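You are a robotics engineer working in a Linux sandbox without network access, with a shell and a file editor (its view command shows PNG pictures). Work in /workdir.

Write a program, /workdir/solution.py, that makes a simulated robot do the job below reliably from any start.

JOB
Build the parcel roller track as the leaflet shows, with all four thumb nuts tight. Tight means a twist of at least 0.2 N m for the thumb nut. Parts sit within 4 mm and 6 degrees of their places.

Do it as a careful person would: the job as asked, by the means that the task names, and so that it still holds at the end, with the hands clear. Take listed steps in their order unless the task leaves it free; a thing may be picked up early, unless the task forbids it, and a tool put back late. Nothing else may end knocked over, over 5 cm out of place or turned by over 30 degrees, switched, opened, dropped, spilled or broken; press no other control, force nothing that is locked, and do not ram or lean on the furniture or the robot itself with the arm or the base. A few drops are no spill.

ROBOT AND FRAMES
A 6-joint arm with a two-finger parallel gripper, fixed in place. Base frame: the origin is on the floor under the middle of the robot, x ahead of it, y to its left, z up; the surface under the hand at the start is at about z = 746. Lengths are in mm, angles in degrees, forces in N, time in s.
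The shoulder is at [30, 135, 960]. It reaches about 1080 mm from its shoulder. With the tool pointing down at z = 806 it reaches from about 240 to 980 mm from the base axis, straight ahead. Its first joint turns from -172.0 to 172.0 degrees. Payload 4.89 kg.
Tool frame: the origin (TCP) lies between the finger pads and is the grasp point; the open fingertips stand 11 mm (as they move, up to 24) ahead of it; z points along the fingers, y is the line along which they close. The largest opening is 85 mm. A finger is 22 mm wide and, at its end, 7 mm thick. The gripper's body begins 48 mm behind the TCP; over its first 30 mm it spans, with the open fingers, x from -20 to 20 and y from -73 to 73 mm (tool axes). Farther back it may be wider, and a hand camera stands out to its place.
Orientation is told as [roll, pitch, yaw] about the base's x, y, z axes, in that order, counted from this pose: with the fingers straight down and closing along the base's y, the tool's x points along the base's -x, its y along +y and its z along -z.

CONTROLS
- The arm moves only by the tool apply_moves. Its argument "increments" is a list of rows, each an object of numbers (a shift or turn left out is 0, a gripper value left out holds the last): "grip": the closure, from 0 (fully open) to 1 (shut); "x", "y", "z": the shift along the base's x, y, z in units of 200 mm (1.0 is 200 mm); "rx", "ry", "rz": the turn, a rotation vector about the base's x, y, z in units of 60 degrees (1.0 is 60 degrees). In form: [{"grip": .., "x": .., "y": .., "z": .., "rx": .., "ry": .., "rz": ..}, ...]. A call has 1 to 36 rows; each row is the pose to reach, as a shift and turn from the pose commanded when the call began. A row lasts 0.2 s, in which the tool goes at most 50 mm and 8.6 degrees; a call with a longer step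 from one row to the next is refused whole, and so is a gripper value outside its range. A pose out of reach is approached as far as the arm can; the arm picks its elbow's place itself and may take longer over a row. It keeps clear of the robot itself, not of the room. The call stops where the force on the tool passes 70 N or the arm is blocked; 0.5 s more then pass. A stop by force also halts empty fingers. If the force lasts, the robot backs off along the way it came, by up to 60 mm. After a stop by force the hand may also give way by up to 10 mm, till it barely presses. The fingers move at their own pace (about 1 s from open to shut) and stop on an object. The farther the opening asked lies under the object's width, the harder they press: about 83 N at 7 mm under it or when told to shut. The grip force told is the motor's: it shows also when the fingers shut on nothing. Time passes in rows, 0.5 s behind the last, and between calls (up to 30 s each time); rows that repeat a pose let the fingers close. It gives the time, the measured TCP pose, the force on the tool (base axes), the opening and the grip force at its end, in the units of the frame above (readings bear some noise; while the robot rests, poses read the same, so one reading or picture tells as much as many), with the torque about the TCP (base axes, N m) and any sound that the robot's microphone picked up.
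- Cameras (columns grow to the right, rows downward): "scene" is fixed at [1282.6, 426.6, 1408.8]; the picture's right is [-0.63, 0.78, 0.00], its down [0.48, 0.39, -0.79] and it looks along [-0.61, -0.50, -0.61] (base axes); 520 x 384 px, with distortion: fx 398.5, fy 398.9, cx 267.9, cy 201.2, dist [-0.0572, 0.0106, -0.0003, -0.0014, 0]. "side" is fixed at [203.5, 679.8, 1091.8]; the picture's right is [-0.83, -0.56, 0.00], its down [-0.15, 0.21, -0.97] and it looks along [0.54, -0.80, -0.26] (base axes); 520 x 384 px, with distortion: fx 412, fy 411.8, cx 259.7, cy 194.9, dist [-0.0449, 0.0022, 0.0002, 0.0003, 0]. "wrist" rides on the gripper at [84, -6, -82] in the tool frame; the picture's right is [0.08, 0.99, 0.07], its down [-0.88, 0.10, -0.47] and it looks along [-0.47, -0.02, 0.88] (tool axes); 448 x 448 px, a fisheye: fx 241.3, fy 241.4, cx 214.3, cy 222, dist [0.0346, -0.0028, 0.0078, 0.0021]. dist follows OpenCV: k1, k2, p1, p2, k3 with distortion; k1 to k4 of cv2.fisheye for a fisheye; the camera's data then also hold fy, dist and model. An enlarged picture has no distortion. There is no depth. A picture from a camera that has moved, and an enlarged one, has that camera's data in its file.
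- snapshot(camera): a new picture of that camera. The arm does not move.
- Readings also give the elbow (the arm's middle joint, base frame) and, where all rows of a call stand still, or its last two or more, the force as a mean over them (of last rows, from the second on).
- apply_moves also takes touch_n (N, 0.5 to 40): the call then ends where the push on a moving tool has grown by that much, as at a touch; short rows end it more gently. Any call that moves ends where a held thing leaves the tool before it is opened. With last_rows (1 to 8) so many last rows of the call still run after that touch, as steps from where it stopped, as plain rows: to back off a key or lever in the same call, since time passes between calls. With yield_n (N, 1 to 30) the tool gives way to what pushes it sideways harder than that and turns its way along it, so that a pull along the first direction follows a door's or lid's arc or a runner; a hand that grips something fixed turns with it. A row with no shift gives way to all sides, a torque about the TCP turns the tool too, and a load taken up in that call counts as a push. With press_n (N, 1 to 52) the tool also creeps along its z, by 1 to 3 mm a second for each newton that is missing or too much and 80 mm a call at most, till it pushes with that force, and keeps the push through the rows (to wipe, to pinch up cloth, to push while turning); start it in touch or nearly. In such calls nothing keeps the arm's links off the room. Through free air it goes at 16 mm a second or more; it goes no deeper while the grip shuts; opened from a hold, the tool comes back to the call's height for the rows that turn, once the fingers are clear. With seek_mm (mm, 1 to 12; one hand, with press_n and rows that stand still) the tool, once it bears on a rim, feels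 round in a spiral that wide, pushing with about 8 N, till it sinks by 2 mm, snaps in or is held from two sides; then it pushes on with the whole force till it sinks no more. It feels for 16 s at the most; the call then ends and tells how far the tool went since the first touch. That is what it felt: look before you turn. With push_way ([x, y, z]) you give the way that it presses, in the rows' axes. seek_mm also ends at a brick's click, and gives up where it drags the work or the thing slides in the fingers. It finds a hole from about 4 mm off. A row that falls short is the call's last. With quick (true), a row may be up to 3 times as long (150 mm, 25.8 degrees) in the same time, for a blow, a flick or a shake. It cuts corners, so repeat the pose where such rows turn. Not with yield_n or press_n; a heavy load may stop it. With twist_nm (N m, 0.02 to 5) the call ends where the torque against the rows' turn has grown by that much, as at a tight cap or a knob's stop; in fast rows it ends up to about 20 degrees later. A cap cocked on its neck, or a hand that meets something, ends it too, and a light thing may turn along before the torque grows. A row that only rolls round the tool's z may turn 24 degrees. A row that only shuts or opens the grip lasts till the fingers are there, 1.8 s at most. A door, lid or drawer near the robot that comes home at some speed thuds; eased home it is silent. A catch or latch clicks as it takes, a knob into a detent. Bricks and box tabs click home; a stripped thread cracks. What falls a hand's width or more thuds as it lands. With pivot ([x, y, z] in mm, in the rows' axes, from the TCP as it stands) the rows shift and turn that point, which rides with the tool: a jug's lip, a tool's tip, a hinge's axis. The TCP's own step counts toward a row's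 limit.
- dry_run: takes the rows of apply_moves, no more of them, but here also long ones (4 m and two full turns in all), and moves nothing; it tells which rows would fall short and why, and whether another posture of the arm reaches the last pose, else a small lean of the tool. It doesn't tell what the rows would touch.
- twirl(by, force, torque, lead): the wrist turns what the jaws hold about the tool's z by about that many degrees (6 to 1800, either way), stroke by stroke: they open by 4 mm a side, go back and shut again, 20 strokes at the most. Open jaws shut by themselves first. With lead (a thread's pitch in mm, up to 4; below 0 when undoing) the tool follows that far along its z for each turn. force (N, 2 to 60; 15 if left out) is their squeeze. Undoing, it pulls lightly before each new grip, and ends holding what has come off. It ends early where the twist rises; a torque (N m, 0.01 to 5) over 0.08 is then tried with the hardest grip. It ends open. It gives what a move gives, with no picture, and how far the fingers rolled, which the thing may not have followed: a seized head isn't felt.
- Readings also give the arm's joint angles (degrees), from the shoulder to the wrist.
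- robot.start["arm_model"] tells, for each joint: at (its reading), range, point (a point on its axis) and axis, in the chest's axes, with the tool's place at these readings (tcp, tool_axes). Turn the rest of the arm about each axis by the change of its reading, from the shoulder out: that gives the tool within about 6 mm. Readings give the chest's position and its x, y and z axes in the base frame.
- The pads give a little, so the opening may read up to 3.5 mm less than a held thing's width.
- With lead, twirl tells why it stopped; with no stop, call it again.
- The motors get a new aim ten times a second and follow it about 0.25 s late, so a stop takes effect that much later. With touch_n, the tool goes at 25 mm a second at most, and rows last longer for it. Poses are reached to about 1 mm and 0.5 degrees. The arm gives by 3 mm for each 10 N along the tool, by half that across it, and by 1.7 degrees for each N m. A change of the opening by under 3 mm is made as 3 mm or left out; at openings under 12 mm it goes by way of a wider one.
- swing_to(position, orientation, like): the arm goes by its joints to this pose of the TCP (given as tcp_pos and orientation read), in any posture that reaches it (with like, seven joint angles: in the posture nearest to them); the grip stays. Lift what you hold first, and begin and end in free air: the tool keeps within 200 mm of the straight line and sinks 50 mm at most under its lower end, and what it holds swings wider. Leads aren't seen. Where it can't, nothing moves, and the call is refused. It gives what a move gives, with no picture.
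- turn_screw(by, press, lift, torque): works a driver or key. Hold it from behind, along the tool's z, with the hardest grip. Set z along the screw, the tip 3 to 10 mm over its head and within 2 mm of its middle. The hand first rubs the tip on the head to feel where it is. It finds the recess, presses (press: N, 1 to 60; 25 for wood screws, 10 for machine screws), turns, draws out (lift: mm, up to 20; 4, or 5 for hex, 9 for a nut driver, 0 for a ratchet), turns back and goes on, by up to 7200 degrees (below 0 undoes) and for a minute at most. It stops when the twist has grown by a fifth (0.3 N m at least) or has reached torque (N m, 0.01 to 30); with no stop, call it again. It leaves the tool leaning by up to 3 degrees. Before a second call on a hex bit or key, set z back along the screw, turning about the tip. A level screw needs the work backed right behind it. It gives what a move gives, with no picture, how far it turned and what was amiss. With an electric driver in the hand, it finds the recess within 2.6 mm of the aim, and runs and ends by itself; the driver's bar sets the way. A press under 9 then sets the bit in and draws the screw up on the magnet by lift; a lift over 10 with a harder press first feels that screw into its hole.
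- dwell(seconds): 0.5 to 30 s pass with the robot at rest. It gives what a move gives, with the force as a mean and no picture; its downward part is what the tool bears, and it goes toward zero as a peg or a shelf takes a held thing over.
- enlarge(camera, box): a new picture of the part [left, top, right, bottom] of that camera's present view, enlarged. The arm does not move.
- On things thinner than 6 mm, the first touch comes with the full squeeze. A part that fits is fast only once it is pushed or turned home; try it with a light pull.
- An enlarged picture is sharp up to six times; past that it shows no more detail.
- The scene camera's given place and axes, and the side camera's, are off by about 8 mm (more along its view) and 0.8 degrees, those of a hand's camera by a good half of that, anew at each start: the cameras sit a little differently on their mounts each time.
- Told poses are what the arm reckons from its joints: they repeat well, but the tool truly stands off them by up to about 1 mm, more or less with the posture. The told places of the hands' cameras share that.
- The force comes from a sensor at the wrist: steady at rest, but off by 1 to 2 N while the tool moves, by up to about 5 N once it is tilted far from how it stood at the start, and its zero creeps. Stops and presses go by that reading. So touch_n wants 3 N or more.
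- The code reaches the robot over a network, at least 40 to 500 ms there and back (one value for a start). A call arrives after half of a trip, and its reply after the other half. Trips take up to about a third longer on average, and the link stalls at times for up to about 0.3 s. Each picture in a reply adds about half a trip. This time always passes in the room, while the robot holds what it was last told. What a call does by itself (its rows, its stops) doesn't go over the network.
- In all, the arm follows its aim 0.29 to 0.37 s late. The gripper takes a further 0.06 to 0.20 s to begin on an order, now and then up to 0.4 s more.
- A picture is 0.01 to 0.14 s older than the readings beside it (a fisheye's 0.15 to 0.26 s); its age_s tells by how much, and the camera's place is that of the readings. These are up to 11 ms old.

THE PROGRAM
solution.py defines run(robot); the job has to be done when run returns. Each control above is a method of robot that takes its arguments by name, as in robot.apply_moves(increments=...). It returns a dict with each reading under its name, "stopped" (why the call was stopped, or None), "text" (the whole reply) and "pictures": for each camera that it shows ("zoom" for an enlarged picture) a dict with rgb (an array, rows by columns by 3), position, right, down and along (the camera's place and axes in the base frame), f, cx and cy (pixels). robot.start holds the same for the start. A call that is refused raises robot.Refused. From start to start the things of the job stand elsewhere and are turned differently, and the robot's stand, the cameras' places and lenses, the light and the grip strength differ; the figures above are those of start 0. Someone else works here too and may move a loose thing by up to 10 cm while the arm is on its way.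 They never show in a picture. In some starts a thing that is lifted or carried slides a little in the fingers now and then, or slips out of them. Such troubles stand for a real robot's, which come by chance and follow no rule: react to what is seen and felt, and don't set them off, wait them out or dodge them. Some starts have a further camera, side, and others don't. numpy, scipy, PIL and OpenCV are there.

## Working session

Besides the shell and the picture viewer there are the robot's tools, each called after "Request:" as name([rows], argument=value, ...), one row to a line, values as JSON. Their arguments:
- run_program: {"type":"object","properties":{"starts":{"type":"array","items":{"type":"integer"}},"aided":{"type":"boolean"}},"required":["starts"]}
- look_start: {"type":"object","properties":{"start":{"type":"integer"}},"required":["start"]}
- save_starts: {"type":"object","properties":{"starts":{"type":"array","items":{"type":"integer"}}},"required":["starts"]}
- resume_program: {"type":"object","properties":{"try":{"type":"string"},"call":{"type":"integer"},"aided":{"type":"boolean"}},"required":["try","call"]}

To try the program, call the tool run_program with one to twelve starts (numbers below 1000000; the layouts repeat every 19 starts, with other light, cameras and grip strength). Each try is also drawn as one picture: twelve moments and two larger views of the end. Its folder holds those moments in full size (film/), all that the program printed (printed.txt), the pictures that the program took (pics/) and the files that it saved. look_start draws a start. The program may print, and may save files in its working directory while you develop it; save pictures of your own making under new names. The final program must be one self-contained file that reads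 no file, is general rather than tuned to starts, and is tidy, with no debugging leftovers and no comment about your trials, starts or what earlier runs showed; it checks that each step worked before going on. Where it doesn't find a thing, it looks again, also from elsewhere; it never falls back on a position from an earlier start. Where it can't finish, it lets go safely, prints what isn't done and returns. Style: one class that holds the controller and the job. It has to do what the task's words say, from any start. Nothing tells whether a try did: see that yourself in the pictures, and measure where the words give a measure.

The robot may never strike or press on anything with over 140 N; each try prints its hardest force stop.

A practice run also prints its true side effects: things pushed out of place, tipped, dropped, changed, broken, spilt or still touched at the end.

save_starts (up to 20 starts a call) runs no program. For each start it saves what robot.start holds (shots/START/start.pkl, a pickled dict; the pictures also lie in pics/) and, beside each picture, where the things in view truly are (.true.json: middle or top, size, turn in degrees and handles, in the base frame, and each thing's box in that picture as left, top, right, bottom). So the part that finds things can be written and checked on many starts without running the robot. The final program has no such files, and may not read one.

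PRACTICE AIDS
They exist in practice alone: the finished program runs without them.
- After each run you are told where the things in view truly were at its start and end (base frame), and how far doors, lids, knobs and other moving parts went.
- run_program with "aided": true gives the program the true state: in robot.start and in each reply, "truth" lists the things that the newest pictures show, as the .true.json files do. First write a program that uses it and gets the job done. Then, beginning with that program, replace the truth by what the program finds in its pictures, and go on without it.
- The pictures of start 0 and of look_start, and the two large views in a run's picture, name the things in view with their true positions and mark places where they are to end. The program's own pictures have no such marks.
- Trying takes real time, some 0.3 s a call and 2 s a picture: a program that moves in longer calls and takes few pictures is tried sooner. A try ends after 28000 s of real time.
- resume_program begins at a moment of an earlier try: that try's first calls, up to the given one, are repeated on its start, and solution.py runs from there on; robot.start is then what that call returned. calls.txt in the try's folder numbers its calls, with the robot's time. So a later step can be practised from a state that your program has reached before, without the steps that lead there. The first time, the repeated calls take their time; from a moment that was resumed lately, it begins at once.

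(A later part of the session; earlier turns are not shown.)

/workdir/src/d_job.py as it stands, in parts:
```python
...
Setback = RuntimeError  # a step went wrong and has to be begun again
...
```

```bash
cd /workdir && sed -n 1,400p src/d_job.py
```

```text
# ---------------------------------------------------------------- holding parts

def hold(width, gap, level, bite, depth, offsets=(0,), play=0, proud=0.0, axes=np.eye(3)):
    """A way to hold a part across the y of axes, from about their z, and to set it in.

    gap lies between the part and each opened finger. The fingers aim at a point at the height level and
    at one of the offsets along x, and their tips go past it by bite. The part sinks into its place by
    depth, of which proud is left when it is let go, and can slide along x by play there.
    """
    return Record(width=width, gap=gap, level=level, bite=bite, depth=depth, offsets=offsets, play=play, proud=proud, axes=axes)


HOLDS = {
    "steel roller": hold(28, 1.7, 0, 5, 16, (0, -20, 20), play=2),
    "brake roller": hold(28, 1.7, 0, 5, 16, (0, -20, 20), play=2),
    "end stop": hold(6, 4, 23, 12, 32, (0, -25, 25, -45, 45), play=12),
    "spacer": hold(18, 2.5, 14, 5.5, 71.2),
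    "guide rail": hold(34, 2.5, 0, 3.8, 23.2, (0, -25, 25, -50, 50)),
    "thumb nut": hold(27.5, 2.5, 0, 4.5, 13.2, proud=5.5),
}
# Further holds, for parts that lie so that they can't be brought to their places in one go.
OTHER_HOLDS = {
    "end stop": [hold(70, 3, 35, 6, 32, axes=np.column_stack([Y, Z, X]))],
    "spacer": [hold(48, 3, 0, 5, 0, axes=np.column_stack([Y, Z, X]))],
    "thumb nut": [hold(27.5, 2.5, 0, 9, 0, axes=turn(90 * Y))],
}
LEANS = (0, 10, -10, 20, -20, 35, -35, 45, -45, 55, -55, 70, -70, 90, -90)


def same_poses(item, rolls=(0,)):
    """The poses in which a part would look as it does; of a round part, those with y level or rolled off it by rolls."""
    axes, spin = item.at[:3, :3], item.solids[0][2]
    if spin is None:
        return [item.at @ pose(axes=turn(180 * flip)) for flip in (0 * X, X, Y, Z)]
    poses = []
    for axis in [axes[:, spin]] if item.kind == "thumb nut" else [axes[:, spin], -axes[:, spin]]:
        if abs(axis[2]) > 0.9:
            others = [turn((heading(axes[:, 0]) + yaw) * Z) @ X for yaw in range(0, 360, 15)]
        else:
            others = [turn((roll + flip) * axis) @ Z for roll, flip in product(rolls, (0, 180))]
        for y in unit(np.cross(axis, others)):
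            columns = [np.cross(y, axis), y, axis] if spin == 2 else [axis, y, np.cross(axis, y)]
            poses.append(pose(item.at[:3, 3], np.column_stack(columns)))
    return poses


def way_out(tool):
    """The steepest way up along the fingers' pads."""
    return unit(Z - tool[2, 1] * tool[:3, 1])


def leaflet_steps(far):
    """Each part's kind, the place of its middle in the frame and its turn there, in the leaflet's order.

    far is the sign of the frame's y on the side away from the robot, which is built first.
    """
    sides = (80 * far, -80 * far)
    return ([("steel roller", (u, 0, 34), 90) for u in NOTCHES if u != NOTCHES[-2]]
            + [("brake roller", (NOTCHES[-2], 0, 34), 90), ("end stop", (STOP_SLOT, 0, 49), 90)]
            + [("spacer", (u, v, 32), 0) for v in sides for u in (-115, 115)]
            + [("guide rail", (0, v, 61), 0) for v in sides]
            + [("thumb nut", (u, v, 74), 0) for v in sides for u in (-115, 115)])


# ---------------------------------------------------------------- the job

Setback = RuntimeError  # a step went wrong and has to be begun again
TIGHT = 0.3  # N m, well over the 0.2 N m that the job asks for
BOARD = 8.0  # the height of the boards on which the parts are laid out
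# Where to look for parts, from the frame's middle: for rollers first on its left, for the rest mirrored.
STATIONS = [(0, 350), (-150, 420), (130, 400), (0, 240), (-120, 0), (60, 0), (0, -280), (-150, -400), (130, -400)]
PATIENCE = 2400  # s after which a step isn't begun again
OUTSKIRTS = 1.12  # the greatest remoteness from the frame at which the arm counts as clear of the walls
BEHIND_WRIST = pose(-450 * Z)
WRIST_END = 158  # how far the last joint is turned either way


class TrackBuilder:
    def __init__(self, robot):
        self.robot = robot
        self.frame, self.table, self.size, self.far = None, 750.0, 1.0, 1
        self.steps, self.done = leaflet_steps(self.far), []
        self.begun = set()  # the steps whose part has been carried to its place
        self.loose = []  # parts whose place is known
        self.bumps = []  # where something unseen may stand in the fingers' way
        self.fixtures = []  # what else the hand has to keep clear of
        self.clues, self.blanks = [], []  # where a part went missing, and where a close look showed none
        self.held = None
        start = robot.start
        self.model = start["arm_model"]
        self.chest = pose(start["chest position"], np.array(start["chest axes"]).T)
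        self.take(start)
        self.aim = self.home = self.tool
        self.lens = start["pictures"]["wrist"]
        self.mount = np.linalg.inv(self.tool) @ camera_pose(self.lens)
        self.seat = Record(error=np.eye(4))

    # ------------------------------------------------------------ moving

    def take(self, reply):
        self.reply = reply
        self.tool = pose(reply["tcp_pos"], tool_axes(*reply["orientation"][::-1]))
        self.opening = reply["gripper_width"]

    def joints_for(self, goal, bend=14):
        """The joint angles for a pose, or None unless it leaves the elbow so much bend and the wrist over the work."""
        joints = arm_joints(self.model, np.linalg.inv(self.chest) @ goal)
        if joints is None or joints[3] < bend or self.remoteness(goal @ BEHIND_WRIST) > OUTSKIRTS:
            return None
        low, high = np.array(self.model["range"]).T
        return joints if ((joints > low + 6) & (joints < high - 6))[high > low].all() else None

    def steps_between(self, start, goal, speed):
        """Poses a row apart on the straight way, turning the way round that the wrist allows."""
        twist = wrapped(heading(goal[:3, 1]) - heading(start[:3, 1]))
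        if abs(twist) > 20 or np.linalg.norm(goal[:2, 3] - start[:2, 3]) > 100:
            a, b = (arm_joints(self.model, np.linalg.inv(self.chest) @ end) for end in (start, goal))
            if a is not None and b is not None:
                twist += 360 * round((b[0] - b[-1] - a[0] + a[-1] - twist) / 360)
        tilt = turn_vector(turn(-twist * Z) @ goal[:3, :3] @ start[:3, :3].T)
        shift = goal[:3, 3] - start[:3, 3]
        n = int(np.ceil(max(np.linalg.norm(shift) / (0.2 * speed), (abs(twist) + np.linalg.norm(tilt)) / 8.2) - 1e-3))
        return [pose(start[:3, 3] + k * shift, turn(k * twist * Z) @ turn(k * tilt) @ start[:3, :3])
                for k in np.linspace(0, 1, n + 1)[1:]]

    def send(self, steps, opening=None, **options):
        """Runs through poses, one a row; tells whether the arm got to the last one without a stop."""
        for first in range(0, len(steps), 36):
            rows = []
            for step in steps[first:first + 36]:
                change = [*(step[:3, 3] - self.aim[:3, 3]) / 200, *turn_vector(step[:3, :3] @ self.aim[:3, :3].T) / 60]
                rows.append(dict(zip(("x", "y", "z", "rx", "ry", "rz"), map(float, change))))
                if opening is not None:
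                    rows[-1]["grip"] = float(np.clip(1 - opening / WIDEST, 0, 1))
            try:
                self.take(self.robot.apply_moves(increments=rows, **options))
            except self.robot.Refused as refusal:
                raise Setback(f"a move was refused ({refusal})") from None
            self.aim = self.tool if self.reply["stopped"] else step
            if self.held and self.opening < self.held.width - 4:
                lost, self.held = self.held, None
                self.clues.append(self.tool[:3, 3])
                self.grip(lost.plan.opening)
                raise Setback(f"the {lost.kind} has slipped out of the fingers")
            if self.reply["stopped"]:
                return False
        return True

    def move(self, *goals, speed=240, opening=None, rest=3, **options):
        steps = [self.aim]
        for goal in goals:
            steps += self.steps_between(steps[-1], goal, speed)
        return self.send(steps[1:] + steps[-1:] * rest, opening, **options)

    def go(self, *goals, **options):
        """A move through free air."""
        if not self.move(*goals, **options):
            raise Setback(f"the arm was {self.reply['stopped']}")
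        # Rows count from the commanded pose, which isn't told: the readings keep aim from drifting off it.
        lag = np.linalg.inv(self.aim) @ self.tool
        self.aim = self.aim @ pose(0.3 * lag[:3, 3], turn(0.3 * turn_vector(lag[:3, :3])))

    def settle(self, goal, **options):
        """Goes to a pose exactly."""
        for _ in range(3):
            self.go(goal, **options)
            if np.linalg.norm((carry(goal, 30 * Z) - carry(self.tool, 30 * Z))[:2]) < 0.65:
                break

    def cruising(self, at):
        """A pose raised so far that the hand and what it holds pass over everything on the table."""
        points = np.vstack([carry(at, hand_skin(60)), *([outline(self.in_hand(at))] if self.held else [])])
        top = max([self.table + 86 * self.size] + [outline(part)[:, 2].max() for part in self.loose])
        lift = max(0, top + 20 - points[:, 2].min())
        while any(distance_to(fixture, points + lift * Z).min() < 15 for fixture in self.fixtures):
            lift += 10
        return shifted(at, lift * Z)

    def remoteness(self, at):
        """How far a pose lies from the frame's middle, with 1 at the rim of the area over which the kit is spread."""
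        x, y, _ = at[:3, 3] - self.frame.at[:3, 3] if self.frame else (0, 0, 0)
        return np.hypot(max(x, 0) / 330, y / 520)

    def travel(self, *goals, opening=None):
        """Goes up to cruising height and on to the poses, or as near over them as that height allows.
        Going out beyond the kit, where the room is unknown, it creeps and stops at a touch."""
        steps = [self.cruising(self.aim)]
        for goal in goals:
            steps += self.steps_between(steps[-1], self.cruising(goal), 220)
        rim = max(1, self.remoteness(self.aim) + 0.01)
        free = next((k for k, step in enumerate(steps) if self.remoteness(step) > rim), len(steps))
        self.go(*map(self.cruising, steps[:free]), opening=opening)
        if steps[free:]:
            self.go(*map(self.cruising, steps[free:]), touch_n=12)

    def feel(self, goal, speed=25, force=5):
        """Goes toward a pose till something is touched; tells how far short of it the hand ended."""
        way = unit(goal[:3, 3] - self.aim[:3, 3])
        arrived = self.move(goal, speed=speed, rest=1, touch_n=force)
        short = (goal[:3, 3] - self.tool[:3, 3]) @ way
        if not arrived:
            self.aim = shifted(goal, -short * way)
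        return short

    def grip(self, opening):
        self.send([self.aim] * 2, opening)

    # ------------------------------------------------------------ looking

    def zoom(self, point, half):
        """An enlarged view from the hand camera of what lies within about half of a point."""
        local = within(self.tool @ self.mount @ self.seat.error, point)
        rim = (local[:2] + half * np.array([[-1, 0], [1, 0], [0, -1], [0, 1]])) / max(local[2], 20)
        lens = self.lens
        matrix = np.array([[lens["f"], 0, lens["cx"]], [0, lens["fy"], lens["cy"]], [0, 0, 1]])
        pixels = cv2.fisheye.distortPoints(rim[None], matrix, np.array(lens["dist"], float))[0]
        side = np.clip(np.ptp(pixels, axis=0).max() / 2, 24, 175)
        middle = np.clip((pixels.min(0) + pixels.max(0)) / 2, side, np.array(lens["rgb"].shape[1::-1]) - 1 - side)
        box = [int(round(edge)) for edge in (*(middle - side), *(middle + side))]
        picture = self.robot.enlarge(camera="wrist", box=box)["pictures"]["zoom"]
        return view_of(picture, self.seat, hand(self.tool, self.opening))

    def zoom_on(self, item):
        return self.zoom(item.at[:3, 3], radius_of(item) + 18)

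    def look_from(self, point, distance, yaw=None, pitch=0.0, roll=0.0, opening=None):
        """Brings the camera to see a point clear of the fingers: from straight above with pitch and
        roll at 0, else from as near to the angles as the arm gets. Tells whether it could."""
        outward = unit(point * [1, 1, 0])
        for slant, swivel in product((0, 8, 16, 24, 32, 40, -12, -24), (0, 25, -25)):
            axes = (turn(slant * np.cross(outward, Z))
                    @ tool_axes((heading(point) if yaw is None else yaw) + swivel, 8 + pitch, roll))
            goal = self.cruising(pose(point - axes @ (self.mount[:3, 3] + distance * turn(-8 * Y) @ Z), axes))
            if self.joints_for(goal, 24) is not None:
                self.travel(goal, opening=opening)
                return True
        return False

    def place_of(self, step):
        kind, middle, yaw = step
        return thing(kind, self.frame.at @ pose(np.multiply(middle, self.size), turn(yaw * Z)), self.size)

    def around(self, item, reach=260):
        """The other things near a thing."""
        return [other for other in (self.frame, *self.fixtures, *self.loose)
                if other is not item and distance_to(other, item.at[:3, 3]) < reach]

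    def forget(self, part):
        self.loose = [other for other in self.loose if other is not part]

    # ------------------------------------------------------------ the frame

    def spot_frame(self, middle, models):
        """One picture from high over a point, and where it shows the frame; models differ in size."""
        self.look_from(middle, 430)
        views = [self.zoom(middle, 310)]
        spots = [found for model in models for found in spot(views, model, RESTS[model.kind][0], middle, 480, 1)]
        return views, max(spots, key=lambda found: found.score, default=None)

    def find_frame(self):
        models = [thing("frame", np.eye(4), size) for size in (0.92, 0.98, 1.04)]
        for x, y in ((660, 0), (620, -200), (620, 200), (780, 0), (520, 0)):
            views, frame = self.spot_frame(np.array([x, y, self.table]), models)
            if frame:
                frame = best_of(fit(moved(frame, frame.at @ pose(axes=turn(yaw * Z))), views,
                                    (20, 20, 40, 0.01, 0.01, 10), (12, 8, 4, 2)) for yaw in (0, 180))
                if frame.match > 0.5 and self.measure_frame(frame):
                    self.far = 1 if frame.at[:2, 1] @ frame.at[:2, 3] > 0 else -1
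                    self.steps = leaflet_steps(self.far)
                    return
        raise Setback("the track frame isn't found")

    def measure_frame(self, frame):
        """Finds the frame's pose and size and the camera's true seat from views all round the frame."""
        outward = heading(frame.at[:3, 3])
        yaw = outward + wrapped(2 * (heading(frame.at[:3, 1]) - outward)) / 2
        middle, views = pose(frame.at[:3, 3] + 40 * Z, turn((yaw - 90) * Z)), []
        for u, distance, swivel, pitch, roll in ((0, 400, 0, -22, 0), (-100, 230, 0, 15, 0), (-60, 260, -90, 0, 0),
                                                 (0, 300, 0, 0, 25), (100, 230, 0, 0, -22), (60, 260, 90, 0, 0)):
            if self.look_from(carry(middle, u * X), distance, yaw + swivel, pitch, roll, WIDEST):
                for side in (-1, 1):
                    point, half = ((u / 2 + 100 * side) * X, 110) if abs(u) < 80 else (1.2 * u * X + 60 * side * Y, 70)
                    views.append(self.zoom(carry(middle, point), half))
        slack = (20, 20, 40, 0.01, 0.01, 10)
        fit(frame, views, slack, (12, 10, 8, 6, 5, 4, 3, 2, 1), calibrate=True)
        frame = best_fit(frame, [frame.at, frame.at @ pose(axes=turn(180 * Z))], views, slack, ())
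        if fit(frame, views, slack, (4, 3, 2, 1.5, 1, 0.6, 0.5), calibrate=True).match < 0.8:
            self.seat.error = np.eye(4)
            return False
        self.frame, self.table, self.size = frame, frame.at[2, 3], frame.size
        return True

    def sight_frame(self, point, *steps):
        """Brings the frame's pose up to date from a picture of its part round a point, with the parts of
        further steps on it. If it isn't there, it is sought from above, and the answer is False."""
        others, views = [*self.loose, *([self.in_hand()] if self.held else [])], [self.zoom(point, 130)]
        model = thing(self.frame.kind, self.frame.at, self.size, frame_solids([*self.done, *steps]))
        slack = (3, 3, 0.05, 0.01, 0.01, 1)
        rough = [fit(moved(model, model.at), views, slack, reaches, others) for reaches in ((4, 3), (12, 8, 6, 4, 3))]
        # The rails have some play on the studs, so the last word is with the frame's own edges.
        frame = best_of(fit(thing("frame", each.at, self.size, model.solids), views, slack, (2, 1, 0.6, 0.4), others)
                        for each in rough)
        in_place = frame.match > (0.45 if np.abs(carry(frame.at, within(model.at, point)) - point).max() < 2.5 else 0.6)
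        if not in_place:
            views, found = self.spot_frame(model.at[:3, 3], [model])
            at = (found or model).at
            at = at @ pose(axes=turn((0 if at[:3, 0] @ model.at[:3, 0] > 0 else 180) * Z))
            guesses = [model.at] + [at @ pose(42 * k * self.size * X) for k in (-1, 0, 1)]
            frame = best_fit(model, guesses, views, (20, 20, 0.05, 0.01, 0.01, 10), self.loose)
            if frame.match < 0.5:
                raise Setback("the track frame isn't seen")
        self.frame.at = frame.at
        return in_place

    def find_leaflet(self):
        """Finds the leaflet behind the frame from two views, so that the hand can keep clear of it."""
        for aside in (0, -150, 150):
            point, views = self.frame.at[:3, 3] + [300, aside, 110], []
            for swivel in (-11, 11):
                self.look_from(point, 440, swivel, -45, opening=WIDEST)
                views.append(self.zoom(point, 330))
            leaflet = leaflet_among(shared_points(views), self.table)
            if leaflet and distance_to(leaflet, outline(self.frame)).min() > -10:
                self.fixtures.append(leaflet)
                return

    # ------------------------------------------------------------ finding the parts

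    def wanted(self, kind):
        """How many parts of a kind are neither built in nor known to lie somewhere."""
        return (sum(step[0] == kind and step not in self.done for step in self.steps)
                - sum(part.kind == kind for part in self.loose))

    def is_new(self, part, eye):
        """Whether a part is neither inside or behind something known, nor just a known one's image."""
        points, others = core(part), self.around(part)
        beyond = eye + 1.5 * (points - eye)
        twins = [other for other in (*others, *map(self.place_of, self.done)) if other.solids is part.solids]
        return not (any((distance_to(other, points) < 0).mean() > 0.1 for other in others)
                    or any(hidden_by(other, points, eye).mean() > 0.7 for other in others)
                    or any(hidden_by(twin, beyond, eye).mean() > 0.6 + 0.3 * (part.solids is ROLLER) for twin in twins))

    def candidates(self, views, kind, middle, bases=()):
        """What looks like a part of a kind, likeliest first: lying in any way at one of some heights
        over the table or, with none given, laid out on its board as usual."""
        rests, count = RESTS[kind], 50
        if not bases:
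            rests, count = rests[:1], sum(SOLIDS[step[0]] is SOLIDS[kind] for step in self.steps) + 4
        found = [part for rest, base in product(rests, bases or [16 if kind == "guide rail" else 7])
                 for part in spot(views, thing(kind, np.eye(4), self.size), rest, middle + base * Z, 250, count)
                 if part.score > 0.45 and self.remoteness(part.at) < OUTSKIRTS
                 and has_its_colour(part, views) and self.is_new(part, eye_of(views[0])[:3, 3])]
        for part in found:
            if bases:  # a part has one hue all over
                part.score -= 0.35 * max(0, np.diff(colours_of(part, views)).std(0).sum() - 0.05)
            part.score -= 0.1 * sum(np.linalg.norm((part.at[:3, 3] - blank)[:2]) < 15 for blank in self.blanks)
        return sorted(found, key=lambda part: -part.score)

    def scan(self, point, sought, closely):
        """Looks for missing parts within about 220 mm of a point. Those that are laid out as usual are just
        noted. Others of the kind sought are examined; closely, also faint ones and those on top of things."""
        middle = self.frame.at[:3, 3] + np.clip(point - self.frame.at[:3, 3], (-250, -440, 0), (200, 440, 0))
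        self.look_from(middle, 360, 0, opening=WIDEST)
        views = [self.zoom(middle + [a, b, 0], 115) for a, b in product((-110, 110), repeat=2)]
        eye = eye_of(views[0])[:3, 3]

        def is_missing(part):
            return self.wanted(part.kind) > 0 and self.is_new(part, eye)

        for kind in (kind for kind in HOLDS if self.wanted(kind) > 0):
            for part in self.candidates(views, kind, middle):
                if (part.score > (0.66 if kind == "end stop" else 0.72) and part.at[2, 2] > 0.9 and is_missing(part)
                        and distance_to(self.frame, part.at[:3, 3]) > 25
                        and fit(part, views, (5, 5, 5, 0.01, 0.01, 5), (3, 2, 1, 0.7), self.around(part)).match > 0.25):
                    self.loose.append(part)
        if self.wanted(sought) <= 0:
            return
        tried = []
        for part in self.candidates(views, sought, middle, (4, 22, 44, 66) if closely else (4,)):
            at = part.at
            if len(tried) < 3 and (closely or part.score > 0.66) and is_missing(part) and not any(
                    np.linalg.norm((at - other)[:2, 3]) < 20 and np.allclose(at[2, :3], other[2, :3]) for other in tried):
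                if self.examine(part, views=views) and is_missing(part):
                    self.loose.append(part)
                else:
                    tried.append(at)
                    self.blanks.append(at[:3, 3])

    def search(self, kind):
        """Looks for the missing parts of a kind: where one went missing, then all round, then closely."""
        side = 1 if SOLIDS[kind] is ROLLER else -1
        looks = [(clue + aside, True) for clue in self.clues[::-1] for aside in (0 * X, -130 * X, 150 * Y, -150 * Y)]
        looks += [(self.frame.at[:3, 3] + [x, side * y, 0], closely) for closely in (False, True) for x, y in STATIONS]
        self.clues = []
        for point, closely in looks:
            if self.wanted(kind) > 0:
                elsewhere = turn(137 * len(self.blanks) * Z) @ X * min(10 * len(self.blanks), 40)  # for a fresh view
                self.persist(1, self.scan, point + elsewhere, kind, closely)
```

```bash
cd /workdir && sed -n 401,800p src/d_job.py
```

```text
    def examine(self, part, tool=None, views=()):
        """Measures a part's pose from the side and from over the tool's pose for taking it; tells whether it is there."""
        middle, views = part.at[:3, 3], [view for view in views if in_picture(view, project(view, part.at[:3, 3]))]
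        yaw = heading(middle if tool is None else np.cross(tool[:3, 1], Z))
        roll = 20 if (turn(yaw * Z) @ Y) @ (self.frame.at[:3, 3] / 2 - middle) < 0 else -20
        distance = max(230, 2.1 * radius_of(part))
        if self.look_from(middle, distance, yaw, -8, roll, WIDEST):
            views.insert(0, self.zoom_on(part))
        if tool is not None and tool[2, 2] < -0.9:
            self.travel(tool)
        else:
            self.look_from(middle, distance, yaw, -25, -roll / 2)
        views.insert(0, self.zoom_on(part))
        pin_down(part, views, self.around(part))
        latest = fit(moved(part, part.at), views[:1], (0.5, 0.5, 0.5, 0.1, 0.1, 0.1), (1,), self.around(part))
        for roller in (other for other in self.around(part, 40) if other.solids is ROLLER):  # it may have rolled closer
            seen = best_fit(roller, [roller.at], views[:2], (5, 5, 5, 0.01, 0.01, 3), self.around(roller))
            if seen.match > CONVINCING[roller.kind][0]:
                roller.at = seen.at
        return (min(part.match, latest.match + 0.08) > CONVINCING[part.kind][squared(part.at, 3) is None]
                and has_its_colour(part, views[:2]) and outline(part)[:, 2].min() > self.table - 6
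                and self.is_new(part, eye_of(views[0])[:3, 3]))

    # ------------------------------------------------------------ taking a part

    def in_hand(self, tool=None):
        return thing(self.held.kind, (self.tool if tool is None else tool) @ self.held.at, self.size)

    def awkwardness(self, tool, opening, others):
        """How poor a pose is for the opened hand; infinite where it is out of reach or hits something."""
        points = carry(tool, hand_skin(round(opening)))
        if angle_between(tool[:3, 2], -Z) > 58 or points[:, 2].min() < self.table - 0.5:
            return np.inf
        studs = carry(self.frame.at, np.multiply([(*stud, STUD_TOP - 10 * k) for stud in STUDS for k in range(6)], self.size))
        if distance_to(hand(tool, opening), studs).min() < 4:  # they are thin enough to pass between the points
            return np.inf
        room = np.array([np.inf] + [distance_to(other, points).min() for other in others])
        joints = self.joints_for(tool) if room.min() > -2 else None
        if joints is None or self.joints_for(shifted(tool, 100 * Z), 8) is None:
            return np.inf
        cramped = np.interp(room, (-2, 1, 5, 25), (30, 9, 1, 0)).sum()
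        for tip, bump in product(fingertips(tool, opening), self.bumps):
            cramped += 40 * np.exp(-np.linalg.norm((tip - bump)[:2]) / 7)
        outward = max(0, self.remoteness(tool @ BEHIND_WRIST) - self.remoteness(tool))
        return cramped + 6 * outward + 45 * abs(tool[2, 1]) + abs(joints[-1]) / 60 + 0.2 * max(0, 30 - joints[3])

    def plan_with(self, hold, part, places):
        """The best way to bring a part to one of some places with a hold."""
        opening = min(hold.width * self.size + 2 * hold.gap, WIDEST)
        near_part, near_place = self.around(part, 150), self.around(places[0], 150)
        near_place = [other for other in near_place if other is not part]
        floor, tip = outline(part)[:, 2].min(), fingertip(hold.width * self.size)
        if part.kind == "thumb nut":  # one finger may come down on the edge of a board beside it
            floor = max(floor, self.table + BOARD * self.size)
        corners = list(product((-11, 11), (-opening / 2 - 7, opening / 2 + 7), [tip]))
        best = Record(cost=np.inf)
        for cost, lean, offset in sorted((abs(lean) / 4 + abs(offset) / 8, lean, offset)
                                         for lean, offset in product(LEANS, hold.offsets)):
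            if cost >= best.cost:
                break
            bite = hold.bite * self.size - 5 * np.sin(np.radians(min(abs(lean), 90 - abs(lean))))
            grasp = (pose(axes=hold.axes) @ pose(np.multiply([offset, 0, hold.level], self.size), turn(lean * Y) @ FINGERS_DOWN)
                     @ pose((bite - tip) * Z))
            picks = [(np.inf, None, None)]
            for at in same_poses(part, (0, 15, -15)):
                sunk = floor + 1.2 - carry(at @ grasp, corners)[:, 2].min()
                tool = shifted(at @ grasp, max(sunk, 0) * way_out(at @ grasp))
                picks.append((self.awkwardness(tool, opening, near_part), tool, np.linalg.inv(at) @ tool))
            pick_cost, tool, grasp = min(picks, key=lambda pick: pick[0])
            for end in (end for place in places for end in same_poses(place) if cost + pick_cost < best.cost):
                total = cost + pick_cost + self.awkwardness(shifted(end @ grasp, hold.proud * Z), opening, near_place)
                if total < best.cost:
                    best = Record(cost=total, hold=hold, opening=opening, tool=tool, grasp=grasp, end=end)
        return best

    def stopovers(self, part):
        """Where a part can be put to take it afresh, as sets of places, the most helpful set first."""
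        def resting(axes, *spots):
            height = -outline(moved(part, pose(axes=axes)))[:, 2].min()
            return [moved(part, self.frame.at @ pose(np.multiply(spot, self.size) + height * Z, turn(yaw * Z) @ axes))
                    for spot, yaw in product(spots, (0, 180))]

        on_rail, before_frame = (0, -80 * self.far, RAIL_TOP), (60, -143 * self.far, 0)
        if part.kind == "end stop" and abs(part.at[2, 1]) > 0.5:  # on its short edge, in the slot of one wall
            yield resting(np.column_stack([Z, X, Y]), (STOP_SLOT, -62, SLOT_FLOOR), (STOP_SLOT, 62, SLOT_FLOOR))
        if part.kind == "thumb nut":
            if part.at[2, 2] < -0.3:
                yield resting(ON_SIDE, on_rail)
            in_the_open = resting(turn(180 * X) if part.at[2, 2] < -0.7 else ON_SIDE, on_rail)
        else:
            in_the_open = resting(turn(90 * Y) if part.kind == "spacer" else RESTS[part.kind][-1][0], before_frame)
        if np.linalg.norm((in_the_open[0].at - part.at)[:3, 3]) > 15:
            yield in_the_open

    def plan(self, part, place):
        """The best way to bring a part to its place, or else to a stopover."""
        plan = self.plan_with(HOLDS[part.kind], part, [place])
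        plan.final = plan.cost < np.inf
        for places in self.stopovers(part):
            if plan.cost == np.inf:
                plan = min((self.plan_with(hold, part, places) for hold in (HOLDS[part.kind], *OTHER_HOLDS.get(part.kind, ()))),
                           key=lambda each: each.cost)
                plan.cost, plan.final = plan.cost + 100, False
        return plan

    def reach_for(self, part, tool, opening):
        """Lowers the opened fingers round a part; gives the pose over it from which they came."""
        up = way_out(tool)
        height = max(self.table + 62 * self.size, outline(part)[:, 2].max()) + 10 - carry(tool, hand_skin(30))[:, 2].min()
        over = shifted(tool, height / up[2] * up)
        self.travel(over, opening=opening)
        self.settle(over)
        short, enough = self.feel(tool), 2.3 + 0.3 * part.reaches
        for aside in (1.5, -1.5):  # a finger may get past a neighbour by keeping closer to the part
            if enough < short < 10:
                goal = shifted(tool, aside * tool[:3, 1])
                self.go(shifted(self.aim, 3 * up), shifted(goal, (short + 3) * up))
                short = self.feel(goal)
        if short > enough:
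            self.bumps += list(fingertips(self.tool, opening))
            self.go(over)
            raise Setback(f"the fingers met something beside the {part.kind}")
        return over

    def fetch(self, place):
        """Takes up a part for a place."""
        kind = place.kind
        if self.clues or not any(part.kind == kind for part in self.loose):
            self.search(kind)
        plans = [(self.plan(part, place), part) for part in self.loose if part.kind == kind]
        if not plans:
            raise Setback(f"no {kind} is found")
        # What lies on the frame is in the way, so it goes first.
        plan, part = min(plans, key=lambda each: each[0].cost - 500 * (distance_to(self.frame, outline(each[1])).min() < 15))
        seen_at = part.at[:3, 3]
        if not self.examine(part, plan.tool if plan.cost < np.inf else None):
            self.forget(part)
            self.clues.append(seen_at)
            self.blanks.append(seen_at)
            raise Setback(f"the {kind} isn't where it was seen")
        plan = self.plan(part, place)
        part.reaches += 1
        if plan.cost == np.inf or part.reaches > 6:
            self.forget(part)
            self.blanks.append(seen_at)
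            raise Setback(f"the fingers can't get at the {kind}")
        over = self.reach_for(part, plan.tool, plan.opening)
        self.grip(0)
        width = plan.hold.width * self.size
        if not width - 4 < self.opening < width + 2:
            self.grip(plan.opening)
            self.go(over)
            raise Setback(f"the {kind} isn't between the fingers")
        self.forget(part)
        if kind == "spacer" and abs(part.at[2, 2]) > 0.9:
            self.bumps.append(part.at[:3, 3])  # the peg on which it stood
        shortfall = pose(within(plan.tool, self.aim[:3, 3]) * [1, 0, 1])
        self.held = Record(kind=kind, at=np.linalg.inv(plan.grasp @ shortfall), width=width, plan=plan)
        self.go(over, speed=100)

    # ------------------------------------------------------------ setting a part in

    def sight_held(self):
        """Measures how the part sits in the fingers, where it may have slid."""
        part, axes = self.in_hand(), self.tool[:3, :3]
        views = [self.zoom_on(part)]
        part = best_of(fit(moved(part, shifted(part.at, aside * axes[:, 1])), views, (2, 0.4, 0.7, 0.2, 0.7, 0.3),
                           (2, 1, 0.6, 0.4), axes=axes) for aside in (0, -1, 1))
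        if part.match < 0.85:
            guesses = [self.tool @ pose([x, 0, 18 + z], turn(tilt * Y)) @ pose(-18 * Z) @ self.held.at
                       for x, z, tilt in product((-9, 0, 9), (-5, 0, 5), (-16, -8, 0, 8, 16))]
            slid = best_fit(part, guesses, views, (6, 0.5, 6, 0.2, 8, 0.3), (), axes)
            if slid.match > part.match + 0.14:
                part = slid
        if part.match < 0.5:
            raise Setback(f"the {part.kind} sits askew in the fingers")
        self.held.at = np.linalg.inv(self.tool) @ part.at

    def let_go(self):
        """Opens the fingers and draws them up; gives the part as it was left."""
        part, plan, self.held = self.in_hand(), self.held.plan, None
        self.grip(plan.opening)
        self.go(shifted(self.aim, 60 * Z), speed=120)
        return part

    def set_down(self, tool):
        """Lowers the held part onto what lies under it with the tool about at a pose, and leaves it there."""
        self.travel(tool)
        self.feel(shifted(tool, -10 * Z), force=4)
        self.loose.append(self.let_go())

    def insert(self, step):
        """Brings the held part into its place, but doesn't let go."""
        hold, end = self.held.plan.hold, np.linalg.inv(self.frame.at) @ self.held.plan.end
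        depth = hold.depth * self.size

        def over(height):
            return shifted(self.frame.at @ end @ np.linalg.inv(self.held.at), height * Z)

        if step[0] == "guide rail":  # it is turned on the robot's side, clear of the leaflet behind the frame
            middle = self.frame.at[:3, 3]
            self.travel(pose(middle - 50 * unit(middle * [1, 1, 0]), over(0)[:3, :3]))
        for _ in range(5):
            self.travel(over(depth + 28))
            self.sight_held()
            if not self.sight_frame(self.place_of(step).at[:3, 3]):
                continue
            self.go(over(depth + 28), over(depth + 3))
            self.settle(over(depth + 3))
            if self.feel(over(depth - 5), speed=8, force=4) < 1.5:
                self.feel(over(hold.proud - 2))
            bottom, before = over(hold.proud + max(2.5, (depth - hold.proud) / 4))[2, 3], np.inf
            while bottom < self.tool[2, 3] < before - 2:  # it bears on a rim, and the last search got it deeper
                before = self.tool[2, 3]
                self.send([self.aim] * 2, press_n=6, seek_mm=3, push_way=[0, 0, -1])
            if self.tool[2, 3] <= bottom:
                return
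            self.go(shifted(self.aim, (over(depth + 10) - self.aim)[2, 3] * Z), speed=80)
        raise Setback(f"the {step[0]} doesn't go into its place")

    def is_seated(self, step, proud=0.0):
        """Whether the pictures show a part in its place, or up to proud over it. One that is elsewhere counts as loose again."""
        self.sight_frame(self.place_of(step).at[:3, 3], step)
        place, play = self.place_of(step), HOLDS[step[0]].play

        def is_near(part):
            rise = min(part.at[2, 3] - place.at[2, 3], proud)
            return distance_to(place, outline(part) - rise * Z).max() < 3.3 and rise > -7

        views = [self.zoom_on(place)]
        part = best_of(fit(moved(place, place.at @ pose([x, 0, rise])), views, (2, 2, 0.3, 0.2, 0.2, 1), (2, 1.5, 1, 0.6),
                           self.around(place)) for x, rise in product(range(-play, play + 1, 2), {0, proud / 2, proud}))
        match = part.match if is_near(part) and has_its_colour(part, views) else 0
        if match > CONVINCING[place.kind][0]:
            return True
        part = moved(place, shifted(place.at, proud * Z))
        if not self.examine(part):
            return match > CONVINCING[place.kind][0] - 0.1
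        if not is_near(part) and self.wanted(part.kind) > 0:
            self.loose.append(part)
        return is_near(part)

    def look_over(self, step, proud=0.0):
        """Goes to see whether a part is in its place."""
        self.look_from(self.place_of(step).at[:3, 3], 240, heading(self.frame.at[:3, 3]), -15, opening=WIDEST)
        return self.is_seated(step, proud)

    # ------------------------------------------------------------ tightening a nut

    def roll_to(self, wrist, rate=23.5, **options):
        """Rolls the hand round its own axis to an angle of the last joint; tells whether it got so far."""
        angle = wrist - self.reply["joint angles"][-1]
        calls = int(abs(angle) / 170) + 1
        for _ in range(calls):
            start, angles = self.aim, np.linspace(0, angle / calls, int(abs(angle) / calls / rate) + 2)[1:]
            if not self.send([start @ pose(axes=turn(each * Z)) for each in angles], **options):
                self.aim = start @ pose(axes=turn(heading(start[:3, :3].T @ self.tool[:3, 0]) * Z))
                return False
        return True

    def turn_home(self):
        """Turns a gripped nut on in small steps; tells whether it got tight. Single readings of the twist are rough."""
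        twists = [0.0] * 3
        while min(twists[-3:]) < TIGHT and len(twists) < 13:
            self.send([self.aim @ pose(axes=turn(4 * Z))])
            twists.append(self.reply["wrist_torque"][2])
        return np.median(twists[-5:]) >= TIGHT

    def tighten(self, step):
        """Screws down the nut that sits on a stud, stroke by stroke."""
        hold = HOLDS["thumb nut"]
        width = hold.width * self.size
        opening = width + 2 * hold.gap
        self.sight_frame(self.place_of(step).at[:3, 3], step)
        nut = self.place_of(step)
        tool = pose(nut.at[:3, 3] + (fingertip(width) - hold.bite * self.size) * Z, tool_axes(heading(nut.at[:3, 3])))
        over = self.reach_for(nut, tool, opening)
        snug = tight = False
        for stroke in range(15):
            self.roll_to(-WRIST_END)
            self.grip(0 if snug or stroke > 9 else width - 4)  # a hard grip shakes the frame, so it is the last resort
            gripped = width - 3 < self.opening < width + 2
            if gripped:
                self.move(shifted(self.aim, -1.5 * Z), rest=0)  # a light push, which follows the thread
                snug = not self.roll_to(WRIST_END - 55, 16, twist_nm=0.12)
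                tight = snug and self.turn_home()
            self.grip(opening)
            if tight or not gripped:
                break
            self.move(pose(tool[:3, 3], self.aim[:3, :3]), rest=0)
        self.go(pose(over[:3, 3] + 40 * Z, self.aim[:3, :3]), speed=120)
        self.roll_to(0)
        if not tight:
            raise Setback("the thumb nut doesn't get tight")

    # ------------------------------------------------------------ the whole job

    def put_in(self, step):
        self.fetch(self.place_of(step))
        plan = self.held.plan
        if not plan.final:
            if step[0] == "end stop" and abs(plan.end[2, 1]) < 0.5:
                self.insert(step)
                self.loose.append(self.let_go())
            else:
                self.set_down(plan.end @ plan.grasp)
            raise Setback(f"the {step[0]} has to be taken afresh")
        self.begun.add(step)
        self.insert(step)
        self.let_go()
        if not self.is_seated(step, plan.hold.proud):
            self.clues.append(self.place_of(step).at[:3, 3])
            raise Setback(f"the {step[0]} isn't in its place")

    def carry_out(self, step):
        """One try at a step of the leaflet. An earlier one may have left the part in its place."""
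        if self.held:
            self.set_down(self.held.plan.tool)
        if step not in self.begun or not self.look_over(step, HOLDS[step[0]].proud):
            self.put_in(step)
        if step[0] == "thumb nut":
            self.tighten(step)
            if not self.is_seated(step):
                raise Setback("the thumb nut isn't down on the rail")
        self.mark([*self.done, step])

    def persist(self, tries, action, *arguments):
        """Begins an action again after each setback; tells whether it came to its end."""
        deadline = self.reply["t"] + PATIENCE
        for _ in range(tries):
            try:
                action(*arguments)
                return True
            except Setback as trouble:
                print(f"Setback: {trouble}.")
            if self.reply["t"] > deadline:
                break
        return False

    def mark(self, done):
        self.done, self.clues = done, []
        kind = "railed frame" if sum(step[0] == "guide rail" for step in done) == 2 else "frame"
        self.frame = thing(kind, self.frame.at, self.size, frame_solids(done))
        self.loose = [part for part in self.loose if distance_to(self.frame, part.at[:3, 3]) > 0]

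    def withdraw(self):
        if self.held:
            self.set_down(self.held.plan.tool)
        self.travel(self.home)

    def build(self):
        if self.persist(2, self.find_frame):
            self.persist(2, self.find_leaflet)
            # What the rails will shut in is gone over a second time before they are put on.
            rails = [step[0] for step in self.steps].index("guide rail")
            for step in self.steps[:rails] + self.steps:
                self.mark([other for other in self.done if other != step])
                if not self.persist(20, self.carry_out, step):
                    break
        self.persist(3, self.withdraw)
        left = [step[0] for step in self.steps if step not in self.done]
        print("Not done: " + ", ".join(f"{left.count(kind)} x {kind}" for kind in dict.fromkeys(left)) + "." if left
              else "The roller track is built, with all four thumb nuts tight.")


def run(robot):
    TrackBuilder(robot).build()
```

```bash
cd /workdir && grep -h -o "Setback: the arm was.*" runs/*/printed.txt | sort | uniq -c; grep -h -o "stopped[=: ].*" runs/02*/log.txt | cut -c1-80 | sed 's/[0-9.-]\+/N/g' | sort | uniq -c | sort -rn | head; cat devrun.py
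```

```text
    466 stopped in row N: TOUCH
     78 stopped in row N: the torque grew by the amount asked; the commanded pose is now
     72 stopped in row N: it sank and bears again, or is held from two sides; the comman
     14 stopped in row N: the arm was blocked (forearm on something outside); the comma
     10 stopped in row N: the arm was blocked; the commanded pose is now the measured o
      2 stopped in row N: the held thing left the tool; the commanded pose is now the me
      2 stopped in row N: the force on the tool passed its limit at N N (the readings a
      2 stopped in row N: the force on the tool passed its limit at N N (the readings 
"""dev wrapper: logs calls and fits, saves the builder's state after each stage"""
import sys,os,pickle,traceback; sys.path.insert(0,'/workdir')
import dev
from dev import *
LOG=open('log.txt','a')
def log(*a): print(*a,file=LOG,flush=True)
def r(v,n=1): return np.round(np.array(v,float),n).tolist()
class Proxy:
    def __init__(s,robot,n=0): s._r=robot; s.start=robot.start; s.Refused=robot.Refused; s.n=n
    def __getattr__(s,name):
        f=getattr(s._r,name)
        def call(**k):
            try: rep=f(**k)
            except s._r.Refused as e:
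                log('REFUSED',name,e); raise
            s.n+=1
            who='<'.join(fr.name for fr in traceback.extract_stack()[-2:-7:-1] if fr.name not in('send','move','wrap','run','persist','put_in','carry_out','build','<module>','_run_code'))
            if 'tcp_pos' in rep:
                o={a:b for a,b in k.items() if a!='increments'}
                inc=k.get('increments'); 
                d=f"{len(inc)}r d{r([200*inc[-1].get(a,0) for a in 'xyz'])}" if inc else name
                log(f"#{s.n} t{rep['t']:.0f} {who} {d} {o or ''} p{r(rep['tcp_pos'])} o{r(rep['orientation'])} F{r(rep['ft_force'])} T{r(rep['wrist_torque'],2)} w{rep['gripper_width']} g{rep['grasp_force']}",(rep['stopped'] or '').replace('the force on the tool changed by as much as was asked; the commanded pose now lies on the row\'s line, as far along as the tool got','TOUCH'))
                extra={a:b for a,b in rep.items() if a not in KNOWN and not a.startswith('stopped')}
                if extra: log('   extra',extra)
                if name!='apply_moves' or 'press_n' in k: log('   text',[l for l in rep['text'].split('\n') if l.split(':')[0] not in KNOWN])
            return rep
        return call
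KNOWN={'t','tcp_pos','orientation','ft_force','mean force','wrist_torque','gripper_width','grasp_force','joint angles','elbow',"joints allow a turn about the tool's z of",'chest position','chest axes','stopped','text','truth','pictures'}
_fit=dev.fit; _best=dev.best_fit; NF=[0]; QUIET=[0]
def report(tag,item,before,views,others,ax,pic=True):
    if QUIET[0]: return
    NF[0]+=1
    log(f"   {tag}{NF[0]} {item.kind} m{item.match:.2f} sc{getattr(item,'score',0):.2f} at{r(item.at[:3,3])} d{r((item.at[:3,3]-before[:3,3])@ax,2)} a{r(turn_vector(item.at[:3,:3]@before[:3,:3].T)@ax)}")
    if pic:
        os.makedirs('ov',exist_ok=True)
        cv2.imwrite(f'ov/{NF[0]:03d}.jpg',np.hstack([overlay(v,[item],others,sc=1.5) for v in views[:2]]),[1,85])
def fit(item,views,slack,reaches=(3,1.5,.8,.5),others=(),axes=np.eye(3),**k):
    before=item.at.copy(); _fit(item,views,slack,reaches,others,axes,**k); who=[f.name for f in traceback.extract_stack()[-4:-1] if f.name[0]!='<'][-1]
    item.dbg=(before,views,others,axes)
    if who not in('best_fit','best_of','sight_frame'): item.__dict__.pop('dbg'); report('fit:'+who,item,before,views,others,axes,who not in('scan','examine') and item.match<.8)
    return item
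def best_fit(item,guesses,views,slack,others,axes=np.eye(3)):
    before=item.at.copy(); item=_best(item,guesses,views,slack,others,axes)
    report(f'best/{len(guesses)}:'+traceback.extract_stack()[-2].name,item,before,views,others,axes,len(guesses)>2 or item.match<.7)
    return item
_of=dev.best_of
def best_of(tries):
    tries=list(tries); item=_of(tries); d=item.__dict__.pop('dbg',None); who=traceback.extract_stack()[-2].name
    if d and who!='best_fit': report('of:'+who,item,*d,item.match<.7)
    return item
dev.best_of=best_of
dev.fit=fit; dev.best_fit=best_fit
def both(*a): print(*a); log('PRINT',*a)
dev.print=both
def save(b,name):
    rb=b.robot; b.robot=None; pickle.dump((b.__dict__,rb.n),open(f'state_{name}.pkl','wb')); b.robot=rb; log('=== saved',name,'call',rb.n)
def load(robot,path):
    d,n=pickle.load(open(path,'rb')); b=TrackBuilder.__new__(TrackBuilder); b.begun=set(); b.__dict__.update(d); b.robot=Proxy(robot,n); b.take(robot.start) if 'tcp_pos' in robot.start else None
    return b
def pack(views):
    return [Record(**{**v.__dict__,'rgb':cv2.imencode('.jpg',v.rgb.round().astype(np.uint8),[1,97])[1]}) for v in views]
_pin=dev.pin_down
def pin_down(part,views,others):
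    before=part.at.copy(); QUIET[0]+=1; _pin(part,views,others); QUIET[0]-=1
    report('pin',part,before,views,others,np.eye(3),part.match<.85)
    if part.match<.85: os.makedirs('cases',exist_ok=True); pickle.dump((part,before,pack(views),others),open(f'cases/{NF[0]:03d}.pkl','wb'))
dev.pin_down=pin_down
def instrument(b):
    """log steps and save the state before each one"""
    cls=TrackBuilder; co=cls.persist
    def persist(self,tries,action,*a):
        if action.__name__=='scan': log('SCAN',r(a[0]),*a[1:]); return co(self,tries,action,*a)
        k=self.steps.index(a[0]) if a else ''; save(self,f'{k}{action.__name__[0]}'+('2' if a and a[0] in self.begun else '')); log('STEP',k,action.__name__,*a)
        res=co(self,tries,action,*a)
        if action.__name__=='find_leaflet': log('LEAFLET',[(r(f.at[:3,3]),round(heading(f.at[:3,0])),round(distance_to(f,outline(self.frame)).min())) for f in self.fixtures])
        return res
    cls.persist=persist
```

```bash
cd /workdir && python - <<'E'
import re
p='src/d_job.py'; s=open(p).read()
a='''raise Setback(f"the arm was {self.reply['stopped']}")'''
b='''raise Setback(f"a move was {self.reply['stopped']}")'''
assert a in s
open(p,'w').write(s.replace(a,b))
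E
grep -h -o "stopped in row.*" runs/027_start4/log.txt | sort | uniq -c | sort -rn | sed -n 1,3p
./build.sh; awk 'length>130' solution.py | wc -l
```

```text
      7 stopped in row 4: TOUCH
      7 stopped in row 11: the arm was blocked (forearm on something outside); the commanded pose is now the measured one.
      7 stopped in row 11: the arm was blocked (forearm on something outside); the commanded pose is now the measured one
1428 solution.py
0
```

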